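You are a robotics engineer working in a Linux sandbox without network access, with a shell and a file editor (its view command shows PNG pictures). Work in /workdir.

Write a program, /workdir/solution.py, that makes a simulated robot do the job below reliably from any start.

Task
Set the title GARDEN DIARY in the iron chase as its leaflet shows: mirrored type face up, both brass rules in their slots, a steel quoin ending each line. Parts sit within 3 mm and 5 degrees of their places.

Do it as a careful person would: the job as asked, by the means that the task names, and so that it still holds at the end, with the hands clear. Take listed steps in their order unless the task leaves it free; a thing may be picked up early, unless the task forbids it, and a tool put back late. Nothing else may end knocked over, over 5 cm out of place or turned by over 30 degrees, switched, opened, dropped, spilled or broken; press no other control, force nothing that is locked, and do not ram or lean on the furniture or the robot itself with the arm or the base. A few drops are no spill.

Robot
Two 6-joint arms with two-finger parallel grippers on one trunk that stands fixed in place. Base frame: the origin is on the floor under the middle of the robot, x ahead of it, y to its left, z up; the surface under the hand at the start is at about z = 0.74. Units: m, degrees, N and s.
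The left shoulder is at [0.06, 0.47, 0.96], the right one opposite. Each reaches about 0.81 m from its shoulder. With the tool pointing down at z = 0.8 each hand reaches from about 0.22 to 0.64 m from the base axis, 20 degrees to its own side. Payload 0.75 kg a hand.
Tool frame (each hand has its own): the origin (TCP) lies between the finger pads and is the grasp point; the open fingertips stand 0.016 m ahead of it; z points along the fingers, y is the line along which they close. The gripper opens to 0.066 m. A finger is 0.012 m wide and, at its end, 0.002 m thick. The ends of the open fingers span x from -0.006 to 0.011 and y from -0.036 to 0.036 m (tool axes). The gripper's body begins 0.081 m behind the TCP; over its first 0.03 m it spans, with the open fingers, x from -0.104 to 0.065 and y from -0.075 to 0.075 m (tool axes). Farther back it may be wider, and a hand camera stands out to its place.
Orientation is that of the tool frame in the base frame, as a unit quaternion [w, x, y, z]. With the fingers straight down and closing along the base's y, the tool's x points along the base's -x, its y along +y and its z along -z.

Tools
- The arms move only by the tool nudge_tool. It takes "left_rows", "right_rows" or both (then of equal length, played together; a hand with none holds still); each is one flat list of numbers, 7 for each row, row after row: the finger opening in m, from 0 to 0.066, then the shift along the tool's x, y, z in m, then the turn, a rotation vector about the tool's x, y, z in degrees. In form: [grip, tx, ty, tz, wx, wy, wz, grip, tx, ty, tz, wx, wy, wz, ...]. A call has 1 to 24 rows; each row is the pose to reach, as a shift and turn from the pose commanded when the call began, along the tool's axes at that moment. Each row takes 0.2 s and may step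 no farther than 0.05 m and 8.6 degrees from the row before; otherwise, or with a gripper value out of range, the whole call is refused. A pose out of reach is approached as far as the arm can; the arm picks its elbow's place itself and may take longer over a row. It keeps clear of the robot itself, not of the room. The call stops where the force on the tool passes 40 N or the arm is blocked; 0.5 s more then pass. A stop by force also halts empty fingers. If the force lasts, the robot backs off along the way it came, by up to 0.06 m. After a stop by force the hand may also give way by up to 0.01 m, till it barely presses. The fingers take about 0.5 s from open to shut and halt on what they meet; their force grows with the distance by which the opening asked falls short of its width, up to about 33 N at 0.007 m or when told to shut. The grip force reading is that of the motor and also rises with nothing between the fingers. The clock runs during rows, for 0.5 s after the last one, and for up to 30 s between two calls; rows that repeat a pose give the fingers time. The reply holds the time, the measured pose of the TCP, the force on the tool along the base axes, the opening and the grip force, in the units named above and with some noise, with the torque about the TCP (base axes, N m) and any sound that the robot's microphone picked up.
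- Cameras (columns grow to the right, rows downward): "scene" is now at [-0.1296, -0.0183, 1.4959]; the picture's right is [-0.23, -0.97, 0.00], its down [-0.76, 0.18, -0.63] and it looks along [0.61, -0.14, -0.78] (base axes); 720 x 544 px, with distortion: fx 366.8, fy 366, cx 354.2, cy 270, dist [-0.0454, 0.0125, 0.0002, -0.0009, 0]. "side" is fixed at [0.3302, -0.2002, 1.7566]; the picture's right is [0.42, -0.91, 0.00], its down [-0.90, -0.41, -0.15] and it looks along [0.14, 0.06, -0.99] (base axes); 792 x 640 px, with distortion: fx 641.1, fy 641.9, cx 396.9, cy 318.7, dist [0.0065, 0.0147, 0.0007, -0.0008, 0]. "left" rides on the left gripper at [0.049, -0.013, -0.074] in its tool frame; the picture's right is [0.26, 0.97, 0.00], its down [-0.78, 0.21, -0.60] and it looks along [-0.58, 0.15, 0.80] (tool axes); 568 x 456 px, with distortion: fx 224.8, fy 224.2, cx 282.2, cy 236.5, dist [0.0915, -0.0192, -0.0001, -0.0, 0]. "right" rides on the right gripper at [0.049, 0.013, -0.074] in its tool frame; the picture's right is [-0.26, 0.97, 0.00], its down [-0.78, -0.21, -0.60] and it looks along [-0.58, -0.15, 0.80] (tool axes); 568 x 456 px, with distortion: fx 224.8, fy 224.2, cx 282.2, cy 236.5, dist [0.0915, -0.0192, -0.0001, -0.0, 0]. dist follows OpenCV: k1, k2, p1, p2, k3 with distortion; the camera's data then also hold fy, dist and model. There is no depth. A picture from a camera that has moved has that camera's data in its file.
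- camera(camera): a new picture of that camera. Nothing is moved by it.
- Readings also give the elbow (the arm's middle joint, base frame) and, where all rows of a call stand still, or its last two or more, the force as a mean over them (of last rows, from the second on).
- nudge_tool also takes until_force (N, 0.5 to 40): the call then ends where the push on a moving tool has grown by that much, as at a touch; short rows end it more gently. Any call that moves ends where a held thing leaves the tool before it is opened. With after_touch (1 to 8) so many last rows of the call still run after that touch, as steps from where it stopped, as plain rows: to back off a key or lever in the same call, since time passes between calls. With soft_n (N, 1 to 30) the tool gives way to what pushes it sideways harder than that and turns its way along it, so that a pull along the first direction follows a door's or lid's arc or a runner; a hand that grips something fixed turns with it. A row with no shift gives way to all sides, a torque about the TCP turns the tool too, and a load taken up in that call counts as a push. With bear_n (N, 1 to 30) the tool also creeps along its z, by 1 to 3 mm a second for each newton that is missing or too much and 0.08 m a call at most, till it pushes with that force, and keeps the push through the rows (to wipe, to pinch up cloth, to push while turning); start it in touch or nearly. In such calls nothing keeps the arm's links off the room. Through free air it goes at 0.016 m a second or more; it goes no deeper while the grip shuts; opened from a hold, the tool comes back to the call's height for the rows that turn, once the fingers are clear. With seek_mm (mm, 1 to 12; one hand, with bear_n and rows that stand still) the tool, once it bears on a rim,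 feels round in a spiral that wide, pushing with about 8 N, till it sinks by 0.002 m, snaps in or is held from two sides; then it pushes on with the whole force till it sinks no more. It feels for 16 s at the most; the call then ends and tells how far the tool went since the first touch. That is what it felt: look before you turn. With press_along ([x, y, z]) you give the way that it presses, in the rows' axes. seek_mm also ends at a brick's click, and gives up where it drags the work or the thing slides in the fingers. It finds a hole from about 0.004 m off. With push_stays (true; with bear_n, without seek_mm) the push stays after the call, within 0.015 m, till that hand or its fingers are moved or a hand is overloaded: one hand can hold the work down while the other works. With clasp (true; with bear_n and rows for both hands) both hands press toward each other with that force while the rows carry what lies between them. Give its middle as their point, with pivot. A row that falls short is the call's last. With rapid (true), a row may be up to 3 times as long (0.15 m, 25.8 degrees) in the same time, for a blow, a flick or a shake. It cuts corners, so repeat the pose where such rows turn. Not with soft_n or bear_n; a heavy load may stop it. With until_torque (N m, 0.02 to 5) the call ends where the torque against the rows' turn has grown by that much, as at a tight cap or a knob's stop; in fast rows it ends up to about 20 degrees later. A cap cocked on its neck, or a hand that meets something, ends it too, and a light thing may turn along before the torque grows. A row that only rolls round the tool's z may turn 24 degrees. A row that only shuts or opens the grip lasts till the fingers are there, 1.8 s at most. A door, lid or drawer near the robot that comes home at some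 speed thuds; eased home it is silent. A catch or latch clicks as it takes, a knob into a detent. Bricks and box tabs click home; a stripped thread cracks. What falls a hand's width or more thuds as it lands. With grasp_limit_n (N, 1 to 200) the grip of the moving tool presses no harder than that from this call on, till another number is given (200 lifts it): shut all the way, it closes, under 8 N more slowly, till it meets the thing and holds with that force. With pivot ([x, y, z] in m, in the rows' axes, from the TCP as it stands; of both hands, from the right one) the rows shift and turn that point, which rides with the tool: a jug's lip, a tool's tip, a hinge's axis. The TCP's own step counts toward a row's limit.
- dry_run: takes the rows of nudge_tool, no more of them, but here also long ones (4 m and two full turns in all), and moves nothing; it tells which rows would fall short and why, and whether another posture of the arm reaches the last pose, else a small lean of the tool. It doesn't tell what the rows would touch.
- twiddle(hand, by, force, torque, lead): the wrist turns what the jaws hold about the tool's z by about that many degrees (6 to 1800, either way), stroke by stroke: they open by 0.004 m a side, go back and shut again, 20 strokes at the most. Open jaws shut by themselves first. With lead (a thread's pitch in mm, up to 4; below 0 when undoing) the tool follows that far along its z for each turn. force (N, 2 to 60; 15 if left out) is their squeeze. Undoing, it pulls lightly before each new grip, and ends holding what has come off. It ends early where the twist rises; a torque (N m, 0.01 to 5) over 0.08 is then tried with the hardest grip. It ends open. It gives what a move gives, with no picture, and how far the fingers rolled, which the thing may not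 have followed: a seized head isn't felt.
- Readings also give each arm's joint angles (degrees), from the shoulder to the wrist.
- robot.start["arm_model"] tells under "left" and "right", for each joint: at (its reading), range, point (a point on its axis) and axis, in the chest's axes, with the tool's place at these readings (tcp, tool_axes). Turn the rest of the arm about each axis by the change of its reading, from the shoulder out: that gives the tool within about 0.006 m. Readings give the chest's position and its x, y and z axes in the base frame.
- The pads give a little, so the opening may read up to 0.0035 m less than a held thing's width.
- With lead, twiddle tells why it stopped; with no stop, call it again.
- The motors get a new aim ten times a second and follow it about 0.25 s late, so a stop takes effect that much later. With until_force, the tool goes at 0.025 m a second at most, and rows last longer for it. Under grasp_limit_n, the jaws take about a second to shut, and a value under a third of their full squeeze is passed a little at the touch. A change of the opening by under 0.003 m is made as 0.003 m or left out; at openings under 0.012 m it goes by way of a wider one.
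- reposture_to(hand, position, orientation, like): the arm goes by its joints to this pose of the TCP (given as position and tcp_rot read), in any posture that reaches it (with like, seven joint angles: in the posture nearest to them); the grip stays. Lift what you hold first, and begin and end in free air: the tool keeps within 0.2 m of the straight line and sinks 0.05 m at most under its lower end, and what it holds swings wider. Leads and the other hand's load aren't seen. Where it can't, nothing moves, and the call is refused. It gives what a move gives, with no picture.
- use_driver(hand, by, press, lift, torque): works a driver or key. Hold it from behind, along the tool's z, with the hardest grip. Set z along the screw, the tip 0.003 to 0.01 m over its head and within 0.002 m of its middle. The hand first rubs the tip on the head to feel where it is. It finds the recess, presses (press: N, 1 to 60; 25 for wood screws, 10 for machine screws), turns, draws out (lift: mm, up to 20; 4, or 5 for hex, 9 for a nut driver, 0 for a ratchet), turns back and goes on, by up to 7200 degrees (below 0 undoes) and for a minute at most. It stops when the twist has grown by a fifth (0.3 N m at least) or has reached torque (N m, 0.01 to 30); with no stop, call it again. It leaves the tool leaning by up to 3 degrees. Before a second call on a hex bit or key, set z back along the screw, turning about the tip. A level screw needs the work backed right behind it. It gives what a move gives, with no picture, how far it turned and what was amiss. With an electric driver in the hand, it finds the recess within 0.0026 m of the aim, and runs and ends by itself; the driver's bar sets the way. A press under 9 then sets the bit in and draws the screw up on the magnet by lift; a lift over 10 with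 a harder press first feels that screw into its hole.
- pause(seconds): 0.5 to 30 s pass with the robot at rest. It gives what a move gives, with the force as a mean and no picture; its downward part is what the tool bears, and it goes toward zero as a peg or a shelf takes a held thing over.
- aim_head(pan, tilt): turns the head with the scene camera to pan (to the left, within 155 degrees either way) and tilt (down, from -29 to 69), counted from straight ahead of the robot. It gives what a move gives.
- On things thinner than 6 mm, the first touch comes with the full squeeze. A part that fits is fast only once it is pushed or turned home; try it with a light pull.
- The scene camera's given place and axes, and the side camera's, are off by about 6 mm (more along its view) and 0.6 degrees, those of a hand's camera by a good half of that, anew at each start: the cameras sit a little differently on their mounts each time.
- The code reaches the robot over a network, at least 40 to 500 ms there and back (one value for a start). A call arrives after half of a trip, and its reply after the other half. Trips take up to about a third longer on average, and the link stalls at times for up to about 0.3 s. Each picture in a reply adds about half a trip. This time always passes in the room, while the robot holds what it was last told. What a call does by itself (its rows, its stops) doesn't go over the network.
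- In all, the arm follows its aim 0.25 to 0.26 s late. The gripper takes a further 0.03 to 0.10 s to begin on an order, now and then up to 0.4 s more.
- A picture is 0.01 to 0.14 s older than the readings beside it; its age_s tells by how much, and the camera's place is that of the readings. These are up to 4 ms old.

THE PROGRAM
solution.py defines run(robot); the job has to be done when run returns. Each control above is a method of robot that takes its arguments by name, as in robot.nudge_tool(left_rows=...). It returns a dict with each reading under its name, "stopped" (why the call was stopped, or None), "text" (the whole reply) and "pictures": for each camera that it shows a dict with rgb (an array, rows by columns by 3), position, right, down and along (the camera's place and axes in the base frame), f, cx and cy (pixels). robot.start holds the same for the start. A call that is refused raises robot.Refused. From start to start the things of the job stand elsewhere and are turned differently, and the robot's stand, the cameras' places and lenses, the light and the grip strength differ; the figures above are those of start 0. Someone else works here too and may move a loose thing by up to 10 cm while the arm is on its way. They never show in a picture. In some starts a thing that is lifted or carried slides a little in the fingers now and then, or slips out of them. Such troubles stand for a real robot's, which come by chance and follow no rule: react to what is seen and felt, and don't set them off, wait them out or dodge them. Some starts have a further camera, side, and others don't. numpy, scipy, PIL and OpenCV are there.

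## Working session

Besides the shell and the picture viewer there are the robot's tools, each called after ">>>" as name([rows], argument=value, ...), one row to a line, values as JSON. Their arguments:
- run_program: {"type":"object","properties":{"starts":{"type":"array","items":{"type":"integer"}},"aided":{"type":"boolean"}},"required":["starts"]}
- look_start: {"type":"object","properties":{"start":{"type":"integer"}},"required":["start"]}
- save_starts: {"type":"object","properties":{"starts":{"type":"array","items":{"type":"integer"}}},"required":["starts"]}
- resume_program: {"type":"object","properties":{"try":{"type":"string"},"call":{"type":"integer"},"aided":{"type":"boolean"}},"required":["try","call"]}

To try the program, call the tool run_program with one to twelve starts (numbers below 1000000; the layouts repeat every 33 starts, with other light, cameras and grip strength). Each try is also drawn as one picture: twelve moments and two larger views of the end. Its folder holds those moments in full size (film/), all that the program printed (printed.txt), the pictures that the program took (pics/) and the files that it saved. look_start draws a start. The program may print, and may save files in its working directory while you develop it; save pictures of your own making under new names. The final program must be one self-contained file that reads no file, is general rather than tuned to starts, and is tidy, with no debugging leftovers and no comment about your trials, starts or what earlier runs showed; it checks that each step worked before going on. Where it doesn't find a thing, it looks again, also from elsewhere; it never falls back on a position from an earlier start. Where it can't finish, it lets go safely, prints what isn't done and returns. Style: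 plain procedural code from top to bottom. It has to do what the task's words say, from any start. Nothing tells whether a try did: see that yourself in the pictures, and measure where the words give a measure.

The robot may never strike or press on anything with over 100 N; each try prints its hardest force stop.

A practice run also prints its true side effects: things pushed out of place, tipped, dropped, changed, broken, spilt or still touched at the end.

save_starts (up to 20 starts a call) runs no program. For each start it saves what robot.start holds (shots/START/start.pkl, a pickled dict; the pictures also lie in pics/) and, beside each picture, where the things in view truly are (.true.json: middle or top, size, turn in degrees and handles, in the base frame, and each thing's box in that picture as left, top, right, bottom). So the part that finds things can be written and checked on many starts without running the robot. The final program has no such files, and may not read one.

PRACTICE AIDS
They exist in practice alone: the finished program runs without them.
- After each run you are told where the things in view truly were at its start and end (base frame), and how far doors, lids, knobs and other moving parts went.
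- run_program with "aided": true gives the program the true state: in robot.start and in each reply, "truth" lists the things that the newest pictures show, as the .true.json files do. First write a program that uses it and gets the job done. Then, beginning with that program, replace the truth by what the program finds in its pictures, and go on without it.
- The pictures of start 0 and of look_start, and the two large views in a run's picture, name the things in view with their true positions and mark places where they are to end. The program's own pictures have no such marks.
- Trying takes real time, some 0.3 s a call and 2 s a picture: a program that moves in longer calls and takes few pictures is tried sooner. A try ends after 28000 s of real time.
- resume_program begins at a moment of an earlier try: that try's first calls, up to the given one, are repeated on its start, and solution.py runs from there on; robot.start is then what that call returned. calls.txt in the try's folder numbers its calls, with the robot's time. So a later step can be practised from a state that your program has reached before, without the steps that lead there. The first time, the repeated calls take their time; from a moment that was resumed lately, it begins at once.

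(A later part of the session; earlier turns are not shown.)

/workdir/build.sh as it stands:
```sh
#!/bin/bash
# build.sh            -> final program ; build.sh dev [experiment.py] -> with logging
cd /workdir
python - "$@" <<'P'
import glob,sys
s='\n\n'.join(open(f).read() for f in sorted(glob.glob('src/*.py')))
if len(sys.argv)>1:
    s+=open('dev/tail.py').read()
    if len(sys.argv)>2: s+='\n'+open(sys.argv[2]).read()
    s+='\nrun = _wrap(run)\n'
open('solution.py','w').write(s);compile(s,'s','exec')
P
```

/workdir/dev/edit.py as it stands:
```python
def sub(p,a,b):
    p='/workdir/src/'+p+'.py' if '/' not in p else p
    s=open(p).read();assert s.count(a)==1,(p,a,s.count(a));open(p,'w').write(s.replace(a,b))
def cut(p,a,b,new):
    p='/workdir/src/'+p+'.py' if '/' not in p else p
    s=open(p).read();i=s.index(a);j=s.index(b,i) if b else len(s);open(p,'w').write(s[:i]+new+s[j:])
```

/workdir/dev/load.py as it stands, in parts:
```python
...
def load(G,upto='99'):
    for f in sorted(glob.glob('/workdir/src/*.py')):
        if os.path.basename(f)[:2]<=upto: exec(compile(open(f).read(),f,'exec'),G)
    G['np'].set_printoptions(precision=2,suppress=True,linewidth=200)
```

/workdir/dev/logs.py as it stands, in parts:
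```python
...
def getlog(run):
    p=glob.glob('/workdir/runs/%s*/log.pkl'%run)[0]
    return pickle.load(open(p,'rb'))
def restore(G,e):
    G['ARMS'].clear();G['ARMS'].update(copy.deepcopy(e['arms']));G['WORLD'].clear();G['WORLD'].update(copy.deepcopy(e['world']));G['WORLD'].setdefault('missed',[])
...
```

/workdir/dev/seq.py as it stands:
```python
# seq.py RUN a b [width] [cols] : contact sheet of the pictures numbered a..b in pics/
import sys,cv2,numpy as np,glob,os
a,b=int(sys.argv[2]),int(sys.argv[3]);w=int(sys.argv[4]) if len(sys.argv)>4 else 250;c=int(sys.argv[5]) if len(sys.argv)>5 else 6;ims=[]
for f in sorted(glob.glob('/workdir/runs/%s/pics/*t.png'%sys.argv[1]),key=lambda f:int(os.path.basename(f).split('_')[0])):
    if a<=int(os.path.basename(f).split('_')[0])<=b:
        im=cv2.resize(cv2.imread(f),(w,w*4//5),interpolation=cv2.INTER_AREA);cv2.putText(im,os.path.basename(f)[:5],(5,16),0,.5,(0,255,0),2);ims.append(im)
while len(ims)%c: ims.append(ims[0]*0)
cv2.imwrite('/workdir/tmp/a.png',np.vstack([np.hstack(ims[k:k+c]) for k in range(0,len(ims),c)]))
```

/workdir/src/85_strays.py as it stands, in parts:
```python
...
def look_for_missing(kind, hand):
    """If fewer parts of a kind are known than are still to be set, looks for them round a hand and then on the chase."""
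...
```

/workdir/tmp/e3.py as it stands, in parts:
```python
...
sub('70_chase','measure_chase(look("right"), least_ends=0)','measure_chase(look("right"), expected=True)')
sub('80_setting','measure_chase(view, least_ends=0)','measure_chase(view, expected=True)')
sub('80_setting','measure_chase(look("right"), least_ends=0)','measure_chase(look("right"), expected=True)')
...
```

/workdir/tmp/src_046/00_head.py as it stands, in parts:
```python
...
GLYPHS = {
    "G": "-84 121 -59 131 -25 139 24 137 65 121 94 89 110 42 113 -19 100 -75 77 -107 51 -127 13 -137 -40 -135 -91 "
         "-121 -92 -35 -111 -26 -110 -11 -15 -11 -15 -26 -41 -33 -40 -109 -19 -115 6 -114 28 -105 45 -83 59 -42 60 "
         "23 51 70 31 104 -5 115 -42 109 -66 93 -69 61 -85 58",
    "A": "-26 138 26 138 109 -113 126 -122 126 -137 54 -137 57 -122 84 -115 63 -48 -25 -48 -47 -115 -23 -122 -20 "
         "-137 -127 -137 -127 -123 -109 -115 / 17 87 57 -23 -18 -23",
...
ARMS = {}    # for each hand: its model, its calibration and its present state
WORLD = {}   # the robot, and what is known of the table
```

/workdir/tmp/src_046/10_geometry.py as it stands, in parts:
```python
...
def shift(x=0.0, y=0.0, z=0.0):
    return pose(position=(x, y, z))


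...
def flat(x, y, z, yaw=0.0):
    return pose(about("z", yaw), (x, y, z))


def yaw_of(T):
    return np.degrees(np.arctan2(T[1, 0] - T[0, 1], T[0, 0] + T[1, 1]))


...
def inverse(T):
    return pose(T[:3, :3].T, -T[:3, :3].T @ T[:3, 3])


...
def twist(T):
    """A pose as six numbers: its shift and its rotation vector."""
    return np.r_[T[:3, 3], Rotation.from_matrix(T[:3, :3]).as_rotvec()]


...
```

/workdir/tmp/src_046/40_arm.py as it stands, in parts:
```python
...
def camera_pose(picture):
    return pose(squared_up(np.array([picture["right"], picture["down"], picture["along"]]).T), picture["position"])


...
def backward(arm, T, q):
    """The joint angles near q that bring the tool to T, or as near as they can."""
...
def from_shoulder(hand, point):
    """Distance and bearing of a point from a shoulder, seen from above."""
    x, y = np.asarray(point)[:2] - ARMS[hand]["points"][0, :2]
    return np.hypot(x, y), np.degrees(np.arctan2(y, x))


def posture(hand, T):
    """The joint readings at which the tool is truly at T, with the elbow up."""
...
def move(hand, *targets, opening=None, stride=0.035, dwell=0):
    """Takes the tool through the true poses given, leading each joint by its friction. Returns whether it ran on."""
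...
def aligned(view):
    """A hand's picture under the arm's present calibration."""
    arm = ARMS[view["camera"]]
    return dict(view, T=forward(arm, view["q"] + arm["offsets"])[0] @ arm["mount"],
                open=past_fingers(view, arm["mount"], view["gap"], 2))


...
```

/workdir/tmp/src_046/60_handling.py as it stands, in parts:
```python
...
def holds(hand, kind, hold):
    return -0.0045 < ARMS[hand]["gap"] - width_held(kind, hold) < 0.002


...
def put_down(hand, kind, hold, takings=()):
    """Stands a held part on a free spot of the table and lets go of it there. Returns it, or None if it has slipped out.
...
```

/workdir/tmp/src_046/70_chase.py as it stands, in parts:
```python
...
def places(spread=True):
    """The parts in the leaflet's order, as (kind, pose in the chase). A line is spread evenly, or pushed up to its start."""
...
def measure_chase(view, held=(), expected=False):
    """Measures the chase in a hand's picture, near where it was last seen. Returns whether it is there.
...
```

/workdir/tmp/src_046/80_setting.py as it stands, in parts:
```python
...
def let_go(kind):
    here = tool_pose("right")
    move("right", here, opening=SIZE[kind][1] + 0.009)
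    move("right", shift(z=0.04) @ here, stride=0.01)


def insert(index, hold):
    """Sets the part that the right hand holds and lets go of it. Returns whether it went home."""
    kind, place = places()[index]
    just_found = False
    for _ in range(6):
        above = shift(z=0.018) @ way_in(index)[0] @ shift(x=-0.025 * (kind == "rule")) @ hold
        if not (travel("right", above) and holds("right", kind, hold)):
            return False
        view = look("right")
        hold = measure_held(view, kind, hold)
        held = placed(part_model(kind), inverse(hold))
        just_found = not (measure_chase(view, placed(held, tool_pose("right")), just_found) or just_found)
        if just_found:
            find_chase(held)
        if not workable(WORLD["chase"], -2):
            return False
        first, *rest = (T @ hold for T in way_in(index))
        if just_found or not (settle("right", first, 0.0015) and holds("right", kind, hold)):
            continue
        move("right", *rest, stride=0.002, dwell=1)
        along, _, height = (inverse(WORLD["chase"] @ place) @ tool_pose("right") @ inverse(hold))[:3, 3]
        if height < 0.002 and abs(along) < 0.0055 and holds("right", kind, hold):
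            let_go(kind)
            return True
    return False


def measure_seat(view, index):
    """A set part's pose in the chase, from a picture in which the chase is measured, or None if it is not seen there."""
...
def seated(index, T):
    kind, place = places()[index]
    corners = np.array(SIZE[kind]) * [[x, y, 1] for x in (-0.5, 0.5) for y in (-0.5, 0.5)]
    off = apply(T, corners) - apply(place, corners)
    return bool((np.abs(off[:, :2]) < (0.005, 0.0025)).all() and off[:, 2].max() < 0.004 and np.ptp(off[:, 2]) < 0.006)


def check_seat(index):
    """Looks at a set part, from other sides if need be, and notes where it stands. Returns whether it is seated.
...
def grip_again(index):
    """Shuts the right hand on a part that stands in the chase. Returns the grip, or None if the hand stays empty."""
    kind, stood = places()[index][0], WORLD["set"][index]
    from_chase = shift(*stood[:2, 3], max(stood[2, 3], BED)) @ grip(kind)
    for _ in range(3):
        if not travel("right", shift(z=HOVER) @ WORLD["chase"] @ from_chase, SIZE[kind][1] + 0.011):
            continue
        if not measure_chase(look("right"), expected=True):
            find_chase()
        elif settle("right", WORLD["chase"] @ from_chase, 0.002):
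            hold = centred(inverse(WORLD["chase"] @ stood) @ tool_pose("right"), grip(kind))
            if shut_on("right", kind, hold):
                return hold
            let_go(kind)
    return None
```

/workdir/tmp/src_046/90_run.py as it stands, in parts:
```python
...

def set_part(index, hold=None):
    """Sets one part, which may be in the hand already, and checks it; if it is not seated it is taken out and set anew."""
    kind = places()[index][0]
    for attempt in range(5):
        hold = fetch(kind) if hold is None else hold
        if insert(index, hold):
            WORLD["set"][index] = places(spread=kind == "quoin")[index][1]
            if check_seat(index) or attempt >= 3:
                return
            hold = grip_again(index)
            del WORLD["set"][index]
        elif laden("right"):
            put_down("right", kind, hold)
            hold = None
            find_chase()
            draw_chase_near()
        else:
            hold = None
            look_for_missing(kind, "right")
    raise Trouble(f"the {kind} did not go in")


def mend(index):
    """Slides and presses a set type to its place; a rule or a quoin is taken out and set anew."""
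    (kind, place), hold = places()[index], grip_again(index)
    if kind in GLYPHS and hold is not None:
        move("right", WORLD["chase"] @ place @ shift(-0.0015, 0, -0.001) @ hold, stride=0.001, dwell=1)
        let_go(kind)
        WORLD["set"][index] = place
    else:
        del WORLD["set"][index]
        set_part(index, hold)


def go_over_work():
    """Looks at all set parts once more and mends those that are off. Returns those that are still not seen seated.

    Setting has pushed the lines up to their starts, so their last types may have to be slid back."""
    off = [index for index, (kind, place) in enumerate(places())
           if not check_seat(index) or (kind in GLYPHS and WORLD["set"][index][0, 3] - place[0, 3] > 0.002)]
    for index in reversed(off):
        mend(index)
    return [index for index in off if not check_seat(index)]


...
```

View /workdir/tmp/a.png

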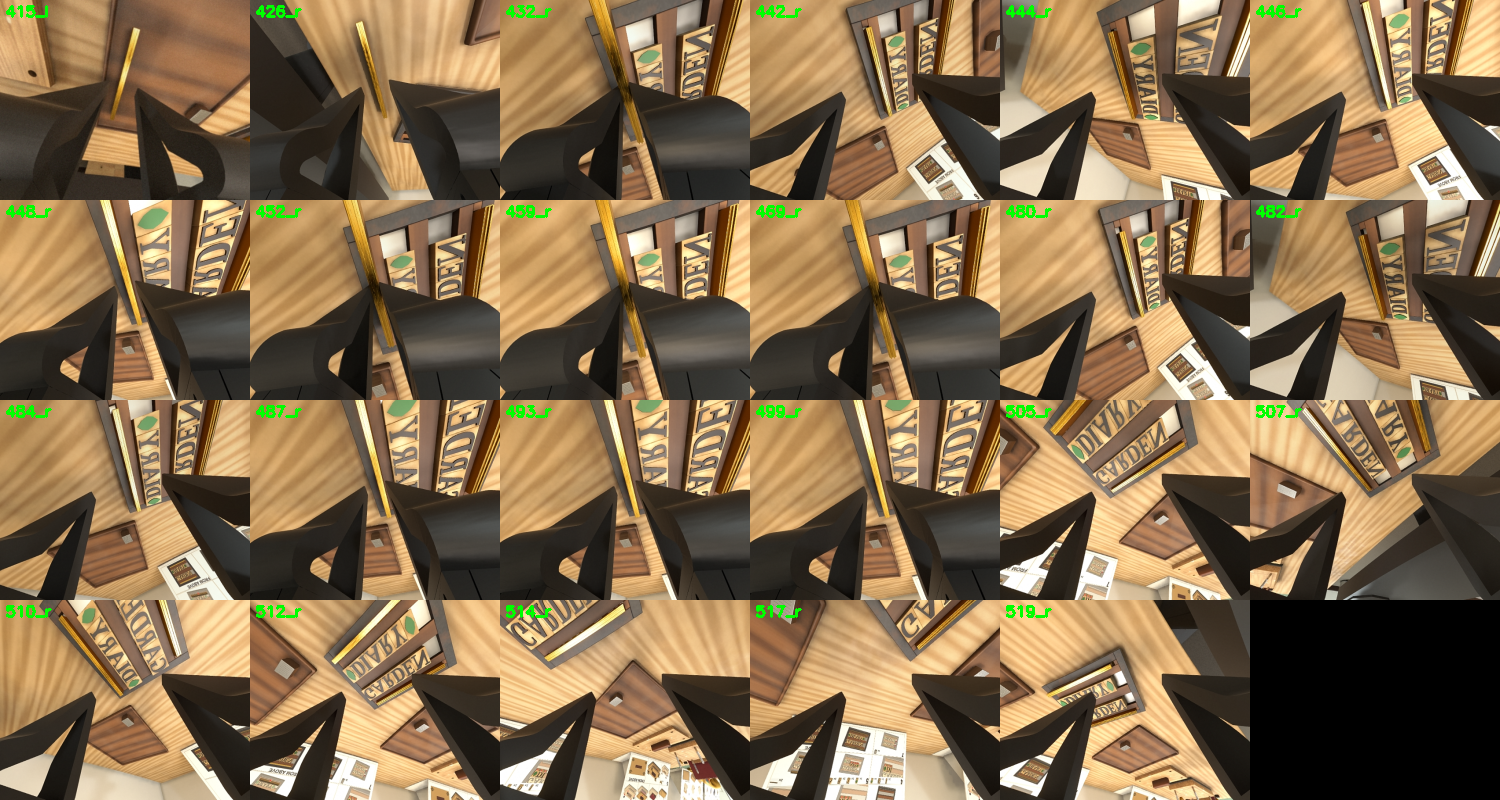

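```bash
cd /workdir && python - <<'E'
import cv2,numpy as np
ims=[]
for n,(x0,y0,x1,y1) in ((442,(230,0,480,290)),(444,(190,0,440,290)),(480,(230,0,480,290)),(482,(190,0,440,290)),(487,(170,0,420,290)),(510,(100,0,440,240))):
    im=cv2.imread('/workdir/runs/047_start432/pics/%d_right.png'%n)[y0:y1,x0:x1];s=min(480/im.shape[1],480/im.shape[0]);im=cv2.resize(im,None,fx=s,fy=s,interpolation=cv2.INTER_CUBIC)[:480,:480]
    o=np.zeros((480,480,3),np.uint8);o[:im.shape[0],:im.shape[1]]=im;cv2.putText(o,str(n),(5,20),0,.7,(0,255,0),2);ims.append(o)
cv2.imwrite('tmp/a.png',np.vstack([np.hstack(ims[:3]),np.hstack(ims[3:])]))
E
```

```text
(no output)
```

View /workdir/tmp/a.png

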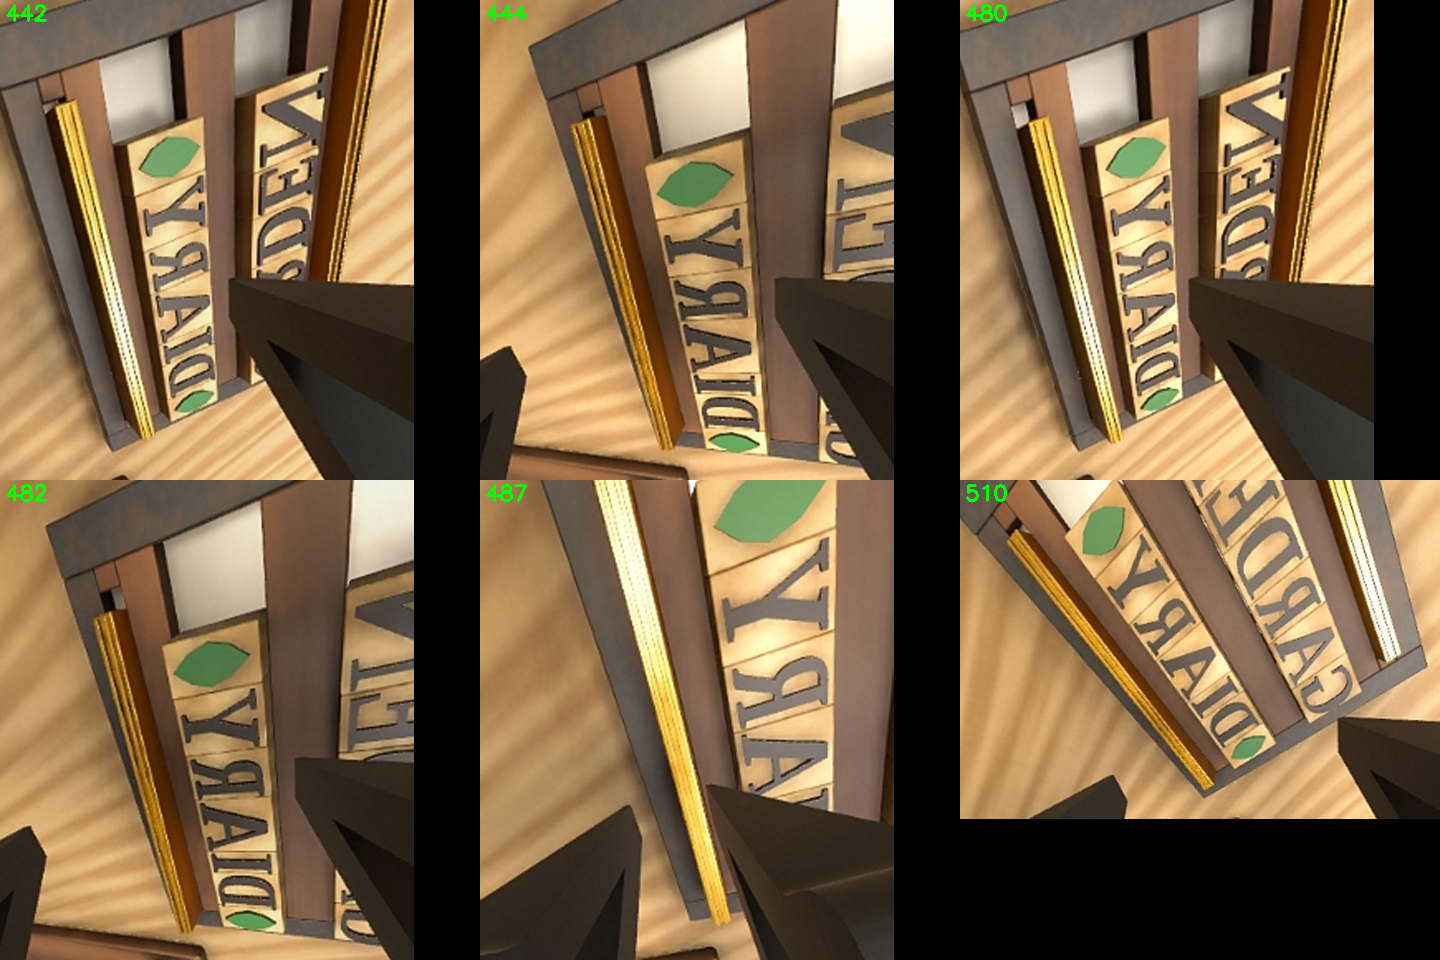

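```bash
cd /workdir && ./build.sh dev
```

```text
(no output)
```

>>> run_program(starts=[432,414])

```text
start 432: the program ran to its end; ended at 1109 s after 510 calls; force stops 0; side effects: none; picture: runs/048_start432/film.png
truly, at the start (base frame, m): iron chase middle [0.652, -0.099, 0.748], turned -7.0 degrees; letter g type middle [0.494, 0.134, 0.756], turned -94.0 degrees; letter a type middle [0.573, -0.295, 0.756], turned -120.0 degrees; letter r type middle [0.563, 0.08, 0.756], turned -96.0 degrees; letter d type middle [0.613, -0.372, 0.756], turned -109.0 degrees; letter e type middle [0.426, 0.187, 0.756], turned -86.0 degrees; letter n type middle [0.489, -0.316, 0.756], turned -115.0 degrees; leaf ornament middle [0.467, -0.366, 0.756], turned -121.0 degrees; letter d type middle [0.427, 0.079, 0.756], turned -90.0 degrees; letter i type middle [0.635, -0.323, 0.756], turned -110.0 degrees; letter a type middle [0.494, 0.188, 0.756], turned -88.0 degrees; letter r type middle [0.529, -0.394, 0.756], turned -116.0 degrees; letter y type middle [0.426, 0.133, 0.756], turned -89.0 degrees; leaf ornament middle [0.551, -0.344, 0.756], turned -116.0 degrees; brass rule middle [0.529, -0.448, 0.756], turned -24.0 degrees; steel quoin middle [0.495, 0.08, 0.755], turned -93.0 degrees
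truly, at the end (base frame, m): iron chase middle [0.442, -0.131, 0.748], turned -11.0 degrees; letter g type middle [0.516, -0.118, 0.758], turned -11.0 degrees; letter a type middle [0.49, -0.113, 0.758], turned -11.0 degrees; letter r type middle [0.428, -0.157, 0.758], turned -11.0 degrees; letter d type middle [0.446, -0.104, 0.758], turned -11.0 degrees; letter e type middle [0.425, -0.1, 0.758], turned -11.0 degrees; letter n type middle [0.402, -0.095, 0.758], turned -12.0 degrees; leaf ornament middle [0.508, -0.173, 0.758], turned -11.0 degrees; letter d type middle [0.489, -0.169, 0.758], turned -11.0 degrees; letter i type middle [0.471, -0.165, 0.758], turned -11.0 degrees; letter a type middle [0.451, -0.161, 0.758], turned -11.0 degrees; letter r type middle [0.467, -0.109, 0.758], turned -11.0 degrees; letter y type middle [0.407, -0.152, 0.758], turned -12.0 degrees; leaf ornament middle [0.387, -0.148, 0.758], turned -11.0 degrees; brass rule middle [0.454, -0.07, 0.758], turned -12.0 degrees; steel quoin middle [0.367, -0.144, 0.757], turned -11.0 degrees
STOPPED 68 stopped in row 7 (right hand): the held thing left the tool; the commanded pose is now the measured one
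All parts are set.
calls 510 pics 111 real 904 cpu 118

start 414: the program ran to its end; ended at 1247 s after 560 calls; force stops 0; side effects: none; picture: runs/048_start414/film.png
truly, at the start (base frame, m): iron chase middle [0.507, -0.101, 0.748], turned 9.0 degrees; letter g type middle [0.579, 0.118, 0.756], turned -100.0 degrees; letter a type middle [0.445, -0.262, 0.756], turned -93.0 degrees; letter r type middle [0.642, 0.058, 0.756], turned -102.0 degrees; letter d type middle [0.516, -0.312, 0.756], turned -81.0 degrees; letter e type middle [0.517, 0.178, 0.756], turned -91.0 degrees; letter n type middle [0.38, -0.319, 0.756], turned -88.0 degrees; leaf ornament middle [0.383, -0.373, 0.756], turned -93.0 degrees; letter d type middle [0.507, 0.07, 0.756], turned -95.0 degrees; letter i type middle [0.513, -0.258, 0.756], turned -83.0 degrees; letter a type middle [0.584, 0.172, 0.756], turned -94.0 degrees; letter r type middle [0.451, -0.369, 0.756], turned -89.0 degrees; letter y type middle [0.512, 0.124, 0.756], turned -95.0 degrees; leaf ornament middle [0.448, -0.315, 0.756], turned -89.0 degrees; brass rule middle [0.476, -0.418, 0.756], turned 3.0 degrees; steel quoin middle [0.575, 0.064, 0.755], turned -99.0 degrees
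truly, at the end (base frame, m): iron chase middle [0.36, -0.14, 0.748], turned 9.0 degrees; letter g type middle [0.425, -0.102, 0.758], turned 9.0 degrees; letter a type middle [0.399, -0.106, 0.758], turned 9.0 degrees; letter r type middle [0.356, -0.168, 0.758], turned 9.0 degrees; letter d type middle [0.355, -0.113, 0.758], turned 9.0 degrees; letter e type middle [0.334, -0.116, 0.758], turned 9.0 degrees; letter n type middle [0.311, -0.12, 0.758], turned 9.0 degrees; leaf ornament middle [0.437, -0.155, 0.758], turned 9.0 degrees; letter d type middle [0.417, -0.158, 0.758], turned 9.0 degrees; letter i type middle [0.399, -0.161, 0.758], turned 9.0 degrees; letter a type middle [0.379, -0.164, 0.758], turned 9.0 degrees; letter r type middle [0.376, -0.11, 0.758], turned 9.0 degrees; letter y type middle [0.334, -0.171, 0.758], turned 9.0 degrees; leaf ornament middle [0.314, -0.175, 0.758], turned 9.0 degrees; brass rule middle [0.35, -0.078, 0.758], turned -171.0 degrees; steel quoin middle [0.295, -0.178, 0.757], turned 9.0 degrees
All parts are set.
calls 560 pics 119 real 1113 cpu 128
```

```bash
cd /workdir && export OPENBLAS_NUM_THREADS=1 && python dev/sum.py 048 | cut -c1-330; cat > tmp/ri.py <<'E'
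# each rule insertion stroke: where the hand thinks the rule is at the end, and what the check saw
import sys;sys.path.insert(0,'/workdir/dev');from load import *;load(globals(),'99');from logs import *
for r in sorted(x for a in sys.argv[1:] for x in glob.glob('/workdir/runs/%s*'%a)):
    r=os.path.basename(r);L=getlog(r)['log'];idx=None;out=[];C=None;last=None
    for e in L:
        if e['k']=='in' and e['name']=='insert': idx,hold=e['a'][0],e['a'][1]
        if e['k']=='out' and e.get('chase') is not None: C=e['chase']
        if e['k']=='move' and idx in (13,14) and len(e['targets'])==9:
            T=inverse(C@places()[idx][1])@e['T']@inverse(hold);t=twist(T)
            out.append('[%d@%d u%.1f z%.1f p%.1f r%.0f]'%(idx,e['n'],t[0]*1e3,t[2]*1e3,np.degrees(t[4]),from_shoulder.__call__ and np.hypot(*(e['T'][:2,3]-[0.06,-0.47]))*100));last=idx
        if e['k']=='out' and e['name']=='insert': idx=None
        if e['k']=='out' and e['name']=='measure_seat' and e['a'][1]==last:
            if e['r'] is None: out.append('None')
            else:
                t=twist(inverse(places()[last][1])@e['r']);out.append('seen u%.1f z%.1f p%.1f;'%(t[0]*1e3,t[2]*1e3,np.degrees(t[4])))
        if e['k']=='out' and e['name']=='check_seat': last=None
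    print(r[:3],r[9:],'yaw%4.0f'%yaw_of(C),' '.join(out))
E
python tmp/ri.py 045 048
```

```text
048_start414 53 fc(511,-97); 68 fc(381,-124); 401 ins13 x6 False; 408 fc(364,-137); 539 mend12; 546 mend11; 553 mend5
048_start432 53 fc(658,-99); 68 STOP(the held thing left th); 73 fc(447,-132); 489 mend12; 496 mend11; 503 mend5
045 400 yaw  -4 [13@333 u0.1 z-2.9 p-0.3 r52] seen u-0.3 z-1.8 p1.3; [14@361 u1.2 z-3.0 p-0.2 r44] seen u-0.3 z-3.0 p-0.4;
045 401 yaw -95 [13@331 u-0.6 z-2.1 p-0.1 r51] seen u0.0 z-2.2 p1.0; [14@360 u0.0 z-2.7 p-0.2 r42] seen u-0.2 z-2.7 p0.1;
045 402 yaw -96 [13@376 u-0.4 z-0.7 p-0.0 r52] seen u-0.1 z-1.8 p1.4; [14@424 u1.0 z-0.2 p0.0 r44] seen u0.1 z-2.7 p0.2;
045 403 yaw-100 [13@360 u-0.2 z-1.7 p-0.1 r50] seen u0.0 z-1.7 p1.8; [14@392 u0.7 z-2.2 p-0.3 r44] seen u0.1 z-2.6 p1.0;
045 404 yaw 180 [13@331 u-0.4 z-2.9 p-0.2 r42] seen u-0.6 z-1.9 p1.4; [14@368 u-1.0 z-2.3 p0.1 r51] seen u-0.5 z-3.3 p0.0;
045 405 yaw-100 [13@344 u-0.0 z-2.3 p-0.2 r52] seen u0.8 z-2.5 p1.2; [14@375 u0.3 z-2.7 p-0.1 r43] seen u-0.1 z-2.7 p0.1;
045 406 yaw -87 [13@343 u-3.7 z5.0 p0.5 r51] [13@352 u-1.1 z-0.9 p-0.0 r51] seen u0.1 z-1.6 p1.3; [14@389 u-0.0 z-1.7 p-0.1 r42] seen u-0.4 z-2.6 p1.2;
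045 407 yaw-169 [13@413 u0.3 z-2.7 p-0.3 r45] seen u-0.5 z-1.9 p1.1; [14@452 u1.1 z-2.7 p-0.1 r53] seen u-0.5 z-2.8 p0.3;
045 408 yaw 163 [13@358 u-1.0 z-1.3 p0.2 r43] seen u0.1 z-0.7 p-0.7; [14@394 u-1.2 z-1.7 p0.1 r53] seen u-1.0 z-2.3 p0.9;
045 409 yaw  88 [13@353 u-0.7 z-4.0 p0.1 r43] seen u0.2 z-2.9 p0.2; [14@385 u-0.0 z-2.9 p0.2 r53] seen u-0.5 z-2.3 p0.7;
045 410 yaw-178 [13@358 u0.0 z-3.0 p-0.0 r44] seen u0.1 z-2.1 p-0.1; [14@393 u-1.0 z-2.1 p-0.0 r51] seen u-0.8 z-3.1 p-0.3;
045 411 yaw -96 [13@338 u0.3 z-2.0 p-0.0 r52] seen u-0.7 z-2.5 p1.5; [14@371 u-0.5 z-0.1 p-0.2 r43] seen u-0.5 z-3.4 p0.0;
048 414 yaw   9 [13@356 u8.2 z-1.1 p-0.8 r52] [13@365 u8.3 z-1.8 p-1.0 r52] [13@375 u8.1 z-1.8 p-0.7 r52] [13@384 u8.3 z-1.5 p-0.9 r51] [13@392 u6.9 z-2.0 p-0.7 r51] [13@401 u6.8 z-2.7 p-0.5 r50] [13@423 u0.1 z-3.7 p-0.0 r49] seen u-0.3 z-3.3 p0.4; [14@451 u0.3 z-3.1 p0.1 r42] seen u-0.1 z-2.2 p-0.4;
048 432 yaw -11 [13@365 u0.4 z-2.2 p-0.2 r57] seen u-0.5 z-2.5 p1.0; [14@397 u-1.4 z-3.5 p0.1 r47] seen u0.2 z-3.7 p-1.7;
```

```bash
cd /workdir && export OPENBLAS_NUM_THREADS=1
cat > tmp/se.py <<'E'
import sys;sys.path.insert(0,'/workdir/dev');from load import *;load(globals(),'99');from logs import *
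for r in sorted(x for a in sys.argv[1:] for x in glob.glob('/workdir/runs/%s*'%a)):
    r=os.path.basename(r);L=getlog(r)['log'];cur=None;cnt=[];bad=[]
    for e in L:
        if e['k']=='in' and e['name']=='settle': cur=[];T=e['a'][1]
        if e['k']=='move' and cur is not None: cur.append((twist(inverse(T)@e['T']),np.degrees(e['q']-e['goal'])))
        if e['k']=='out' and e['name']=='settle':
            cnt.append(len(cur))
            if len(cur)==4 or not e['r']: bad.append((e['n'],e['r'],[round(max(np.linalg.norm(t[:3]),.07*np.linalg.norm(t[3:]))*1e3,1) for t,_ in cur],cur[-1][1].round(1).tolist()))
            cur=None
    print(r[:3],r[9:],np.bincount(cnt)[1:],[b for b in bad if not b[1] or b[2][-1]>2.2])
E
python tmp/se.py 045 048 | cut -c1-300; python - <<'E'
import json,glob,numpy as np
for n in (448,452,459,469,487,493,499):
    j=json.load(open('/workdir/runs/047_start432/pics/%d_right.json'%n));print(n,j['position'],j['along'])
E
awk '$1>=432 && $1<=462 {printf "%s:%s%s ", $1,$2,substr($4,1,1)}' runs/047_start432/calls.txt
```

```text
045 400 [24 10  7  4] [(76, np.True_, [np.float64(3.7), np.float64(2.4), np.float64(1.8), np.float64(2.6)], [-0.3, 0.3, -0.5, 0.0, 0.4, -0.1])]
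045 401 [30  7  1  6] [(377, np.True_, [np.float64(2.0), np.float64(1.7), np.float64(1.6), np.float64(2.5)], [-0.2, 0.2, -0.0, 0.2, 0.0, 0.1]), (391, np.True_, [np.float64(2.3), np.float64(3.7), np.float64(2.5), np.float64(2.7)], [0.2, 0.7, -1.0, -0.1, 0.7, -0.3])]
045 402 [20 10  6  9] [(187, np.True_, [np.float64(2.9), np.float64(2.6), np.float64(2.3), np.float64(2.6)], [0.3, 0.1, 0.1, -0.0, -0.2, 0.2]), (271, np.True_, [np.float64(2.8), np.float64(5.3), np.float64(5.7), np.float64(3.6)], [-0.4, 0.0, -0.1, -0.1, 0.2, 0.1]), (304, np.True_, [np.float64(2.9), 
045 403 [31 10  5] []
045 404 [30 10  3  1] []
045 405 [25 10  6  4] [(78, np.True_, [np.float64(1.8), np.float64(1.9), np.float64(3.6), np.float64(2.6)], [-0.1, -0.3, 0.1, -0.1, -0.6, 0.1]), (340, np.True_, [np.float64(2.1), np.float64(1.6), np.float64(2.1), np.float64(2.5)], [-0.0, 0.1, -0.5, 0.2, 0.0, -0.4])]
045 406 [16 13  5 12] [(86, np.True_, [np.float64(2.7), np.float64(2.5), np.float64(2.5), np.float64(3.4)], [0.3, -0.0, 0.2, -0.1, 0.4, -0.0]), (305, np.True_, [np.float64(3.1), np.float64(5.5), np.float64(3.9), np.float64(2.4)], [0.2, -0.4, 0.5, -0.1, -0.3, 0.2]), (349, np.True_, [np.float64(4.7), 
045 407 [25  9  7  9] [(188, np.True_, [np.float64(2.6), np.float64(2.3), np.float64(3.2), np.float64(2.9)], [0.4, 0.1, -0.2, -0.1, 0.1, 0.0]), (270, np.False_, [np.float64(2.4), np.float64(3.1), np.float64(3.7), np.float64(4.2)], [-0.5, -0.3, 0.1, 0.3, -0.0, -0.6]), (356, np.True_, [np.float64(4.3)
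045 408 [31 11  3] []
045 409 [25 11  3  5] []
045 410 [34  8  1  2] []
045 411 [29  9  6  1] []
048 414 [34  8  7  4] []
048 432 [30  9  5  2] [(424, np.True_, [np.float64(5.0), np.float64(2.8), np.float64(2.0), np.float64(3.3)], [-0.3, -0.2, 0.2, 0.1, -0.0, 0.3])]
448 [0.3317, -0.1358, 0.8978] [0.3891, -0.3776, -0.8403]
452 [0.324, -0.1506, 0.9048] [0.2766, -0.1192, -0.9536]
459 [0.3269, -0.1508, 0.9075] [0.2822, -0.1126, -0.9527]
469 [0.3249, -0.152, 0.9062] [0.2811, -0.1057, -0.9539]
487 [0.338, -0.1416, 0.9103] [0.397, -0.3674, -0.8411]
493 [0.3424, -0.1413, 0.9087] [0.3949, -0.3664, -0.8426]
499 [0.3442, -0.1422, 0.9079] [0.3914, -0.3615, -0.8462]
432:980.2n 433:982.8n 434:983.0c 435:986.6n 436:986.8c 437:990.2n 438:990.3c 439:993.2n 440:993.4c 441:995.7n 442:996.8n 443:997.8n 444:999.5n 445:1001.4n 446:1001.6c 447:1003.9n 448:1005.0n 449:1006.4n 450:1008.1n 451:1010.0n 452:1010.1c 453:1012.5n 454:1013.6n 455:1014.6n 456:1016.1n 457:1019.8n 458:1020.0c 459:1025.6n 460:1025.8c 461:1031.7n 462:1034.4n 
```

```bash
cd /workdir && export OPENBLAS_NUM_THREADS=1 && cat > tmp/rs.py <<'E'
import sys;sys.path.insert(0,'/workdir/dev');from load import *;load(globals(),'99');from logs import *
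L=getlog('048_start432')['log'];e=[e for e in L if e['k']=='in' and e['name']=='set_part' and e['a'][0]==14][0]
def pic(n,gap):
    f='/workdir/runs/047_start432/pics/%d_right'%n;j=json.load(open(f+'.json'));rgb=cv2.imread(f+'.png')[:,:,::-1].copy();arm=ARMS['right']
    v=dict(j,rgb=rgb,image=rgb.astype(np.float32),camera='right',gap=gap)
    q0=posture('right',camera_pose(v)@inverse(arm['given_mount']));v['q']=backward(arm,camera_pose(v)@inverse(arm['given_mount']),q0);return aligned(v)
def show(T):
    if T is None: return 'None'
    t=twist(inverse(places()[14][1])@T);return 'u%.1f v%.1f z%.1f p%.1f'%(*t[:3]*1e3,np.degrees(t[4]))
def start():
    restore(globals(),e);WORLD['chase']=flat(0.397,-0.107,0.744,-23);WORLD['set'][14]=places(False)[14][1]
if __name__=='__main__':
  for ns in ((442,444,446),(480,482,484)):
    start()
    for n in ns:
        v=pic(n,0.066);ok=[measure_chase(v,expected=True) for _ in range(3)][-1];s=measure_seat(v,14)
        print(n,ok,(WORLD['chase'][:3,3]*1e3).round(1),show(s),s is not None and seated(14,s))
        if s is not None: WORLD['set'][14]=s
E
python tmp/rs.py
```

```text
442 True [ 398.3 -107.1  743.1] u3.0 v0.6 z1.8 p-4.9 False
444 True [ 398.2 -106.2  743. ] u2.4 v-0.2 z3.2 p-2.9 False
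446 True [ 393.3 -108.6  747.5] u2.0 v0.3 z12.2 p-6.4 False
480 True [ 398.4 -107.2  743.1] u3.3 v-0.3 z3.5 p-4.7 False
482 True [ 398.  -106.2  742.7] u6.2 v-0.8 z2.0 p-3.0 False
484 True [ 392.9 -108.6  747.7] u5.2 v-0.1 z15.6 p-7.3 False
```

```bash
cd /workdir && python - <<'E'
import sys;sys.path.insert(0,'dev')
from edit import *
sub('80_setting','''        if height < 0.002 and abs(along) < 0.0055 and holds("right", kind, hold):
''','''        if height < 0.002 and abs(along) < (0.013 if kind == "rule" else 0.0055) and holds("right", kind, hold):
''')
sub('80_setting','''    """Shuts the right hand on a part that stands in the chase. Returns the grip, or None if the hand stays empty."""
    kind, stood = places()[index][0], WORLD["set"][index]
''','''    """Shuts the right hand on a part that stands in the chase. Returns the grip, or None if the hand stays empty.

    A rule's height shows badly in a picture, so it is gripped as low as if it were seated."""
    kind, place = places()[index]
    stood = place if kind == "rule" else WORLD["set"][index]
''')
sub('90_run','''def set_part(index, hold=None):
''','''def take_out(index):
    """Takes a badly set part out of the chase. Returns the grip on it, or None if it has to be fetched anew.

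    A rule is put down on the table, because the camera can't measure it between the fingers."""
    kind, hold = places()[index][0], grip_again(index)
    del WORLD["set"][index]
    if hold is not None and kind != "rule":
        return hold
    if hold is not None:
        put_down("right", kind, hold)
    look_for_missing(kind, "right")
    return None


def set_part(index, hold=None):
''')
sub('90_run','''            hold = grip_again(index)
            del WORLD["set"][index]
        elif''','''            hold = take_out(index)
        elif''')
cut('90_run','def mend(index):','def go_over_work','''def mend(index):
    """Slides and presses a set type to its place; what can't be mended so is taken out and set anew."""
    kind, place = places()[index]
    hold = grip_again(index) if kind in GLYPHS else None
    if hold is not None:
        move("right", WORLD["chase"] @ place @ shift(-0.0015, 0, -0.001) @ hold, stride=0.001, dwell=1)
        let_go(kind)
        WORLD["set"][index] = place
    elif not check_seat(index):
        set_part(index, take_out(index))


''')
E
diff <(cat tmp/src_046/*.py) <(cat src/*.py) | grep -c '^[<>]'; grep -n -A3 "def go_over_work" src/90_run.py | head -5; cat dev/mkexp.sh; cat tmp/replay_body.py; export OPENBLAS_NUM_THREADS=1; python dev/tr.py 048_start432 0 999 | grep -E "> set_part 1[345]"; python dev/tr.py 048_start414 0 999 | grep -E "> set_part 1[345]"
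```

```text
38
96:def go_over_work():
97-    """Looks at all set parts once more and mends those that are off. Returns those that are still not seen seated.
98-
99-    Setting has pushed the lines up to their starts, so their last types may have to be slid back."""
#!/bin/bash
# mkexp.sh RUN CALL BODY [extra line] : dev build that resumes with the logged state
cd /workdir; (python dev/embed.py $1 $2; echo "_N0=$2"; echo "$4"; cat $3) > tmp/exp.py; ./build.sh dev tmp/exp.py
def run(robot):
    ARMS.update(_ST['arms']); WORLD.update(_ST['world']); WORLD.update(robot=robot); WORLD.setdefault('missed', [])
    try:
        look_for_missing(*_LOST)
        for index in range(len(places())):
            if index not in WORLD['set']: set_part(index)
        print('undone', go_over_work())
    except Trouble as t: print('TROUBLE', t)
    clear_hands()
351 > set_part 13
369 > set_part 14
401 > set_part 15
331 > set_part 13
427 > set_part 14
455 > set_part 15
```

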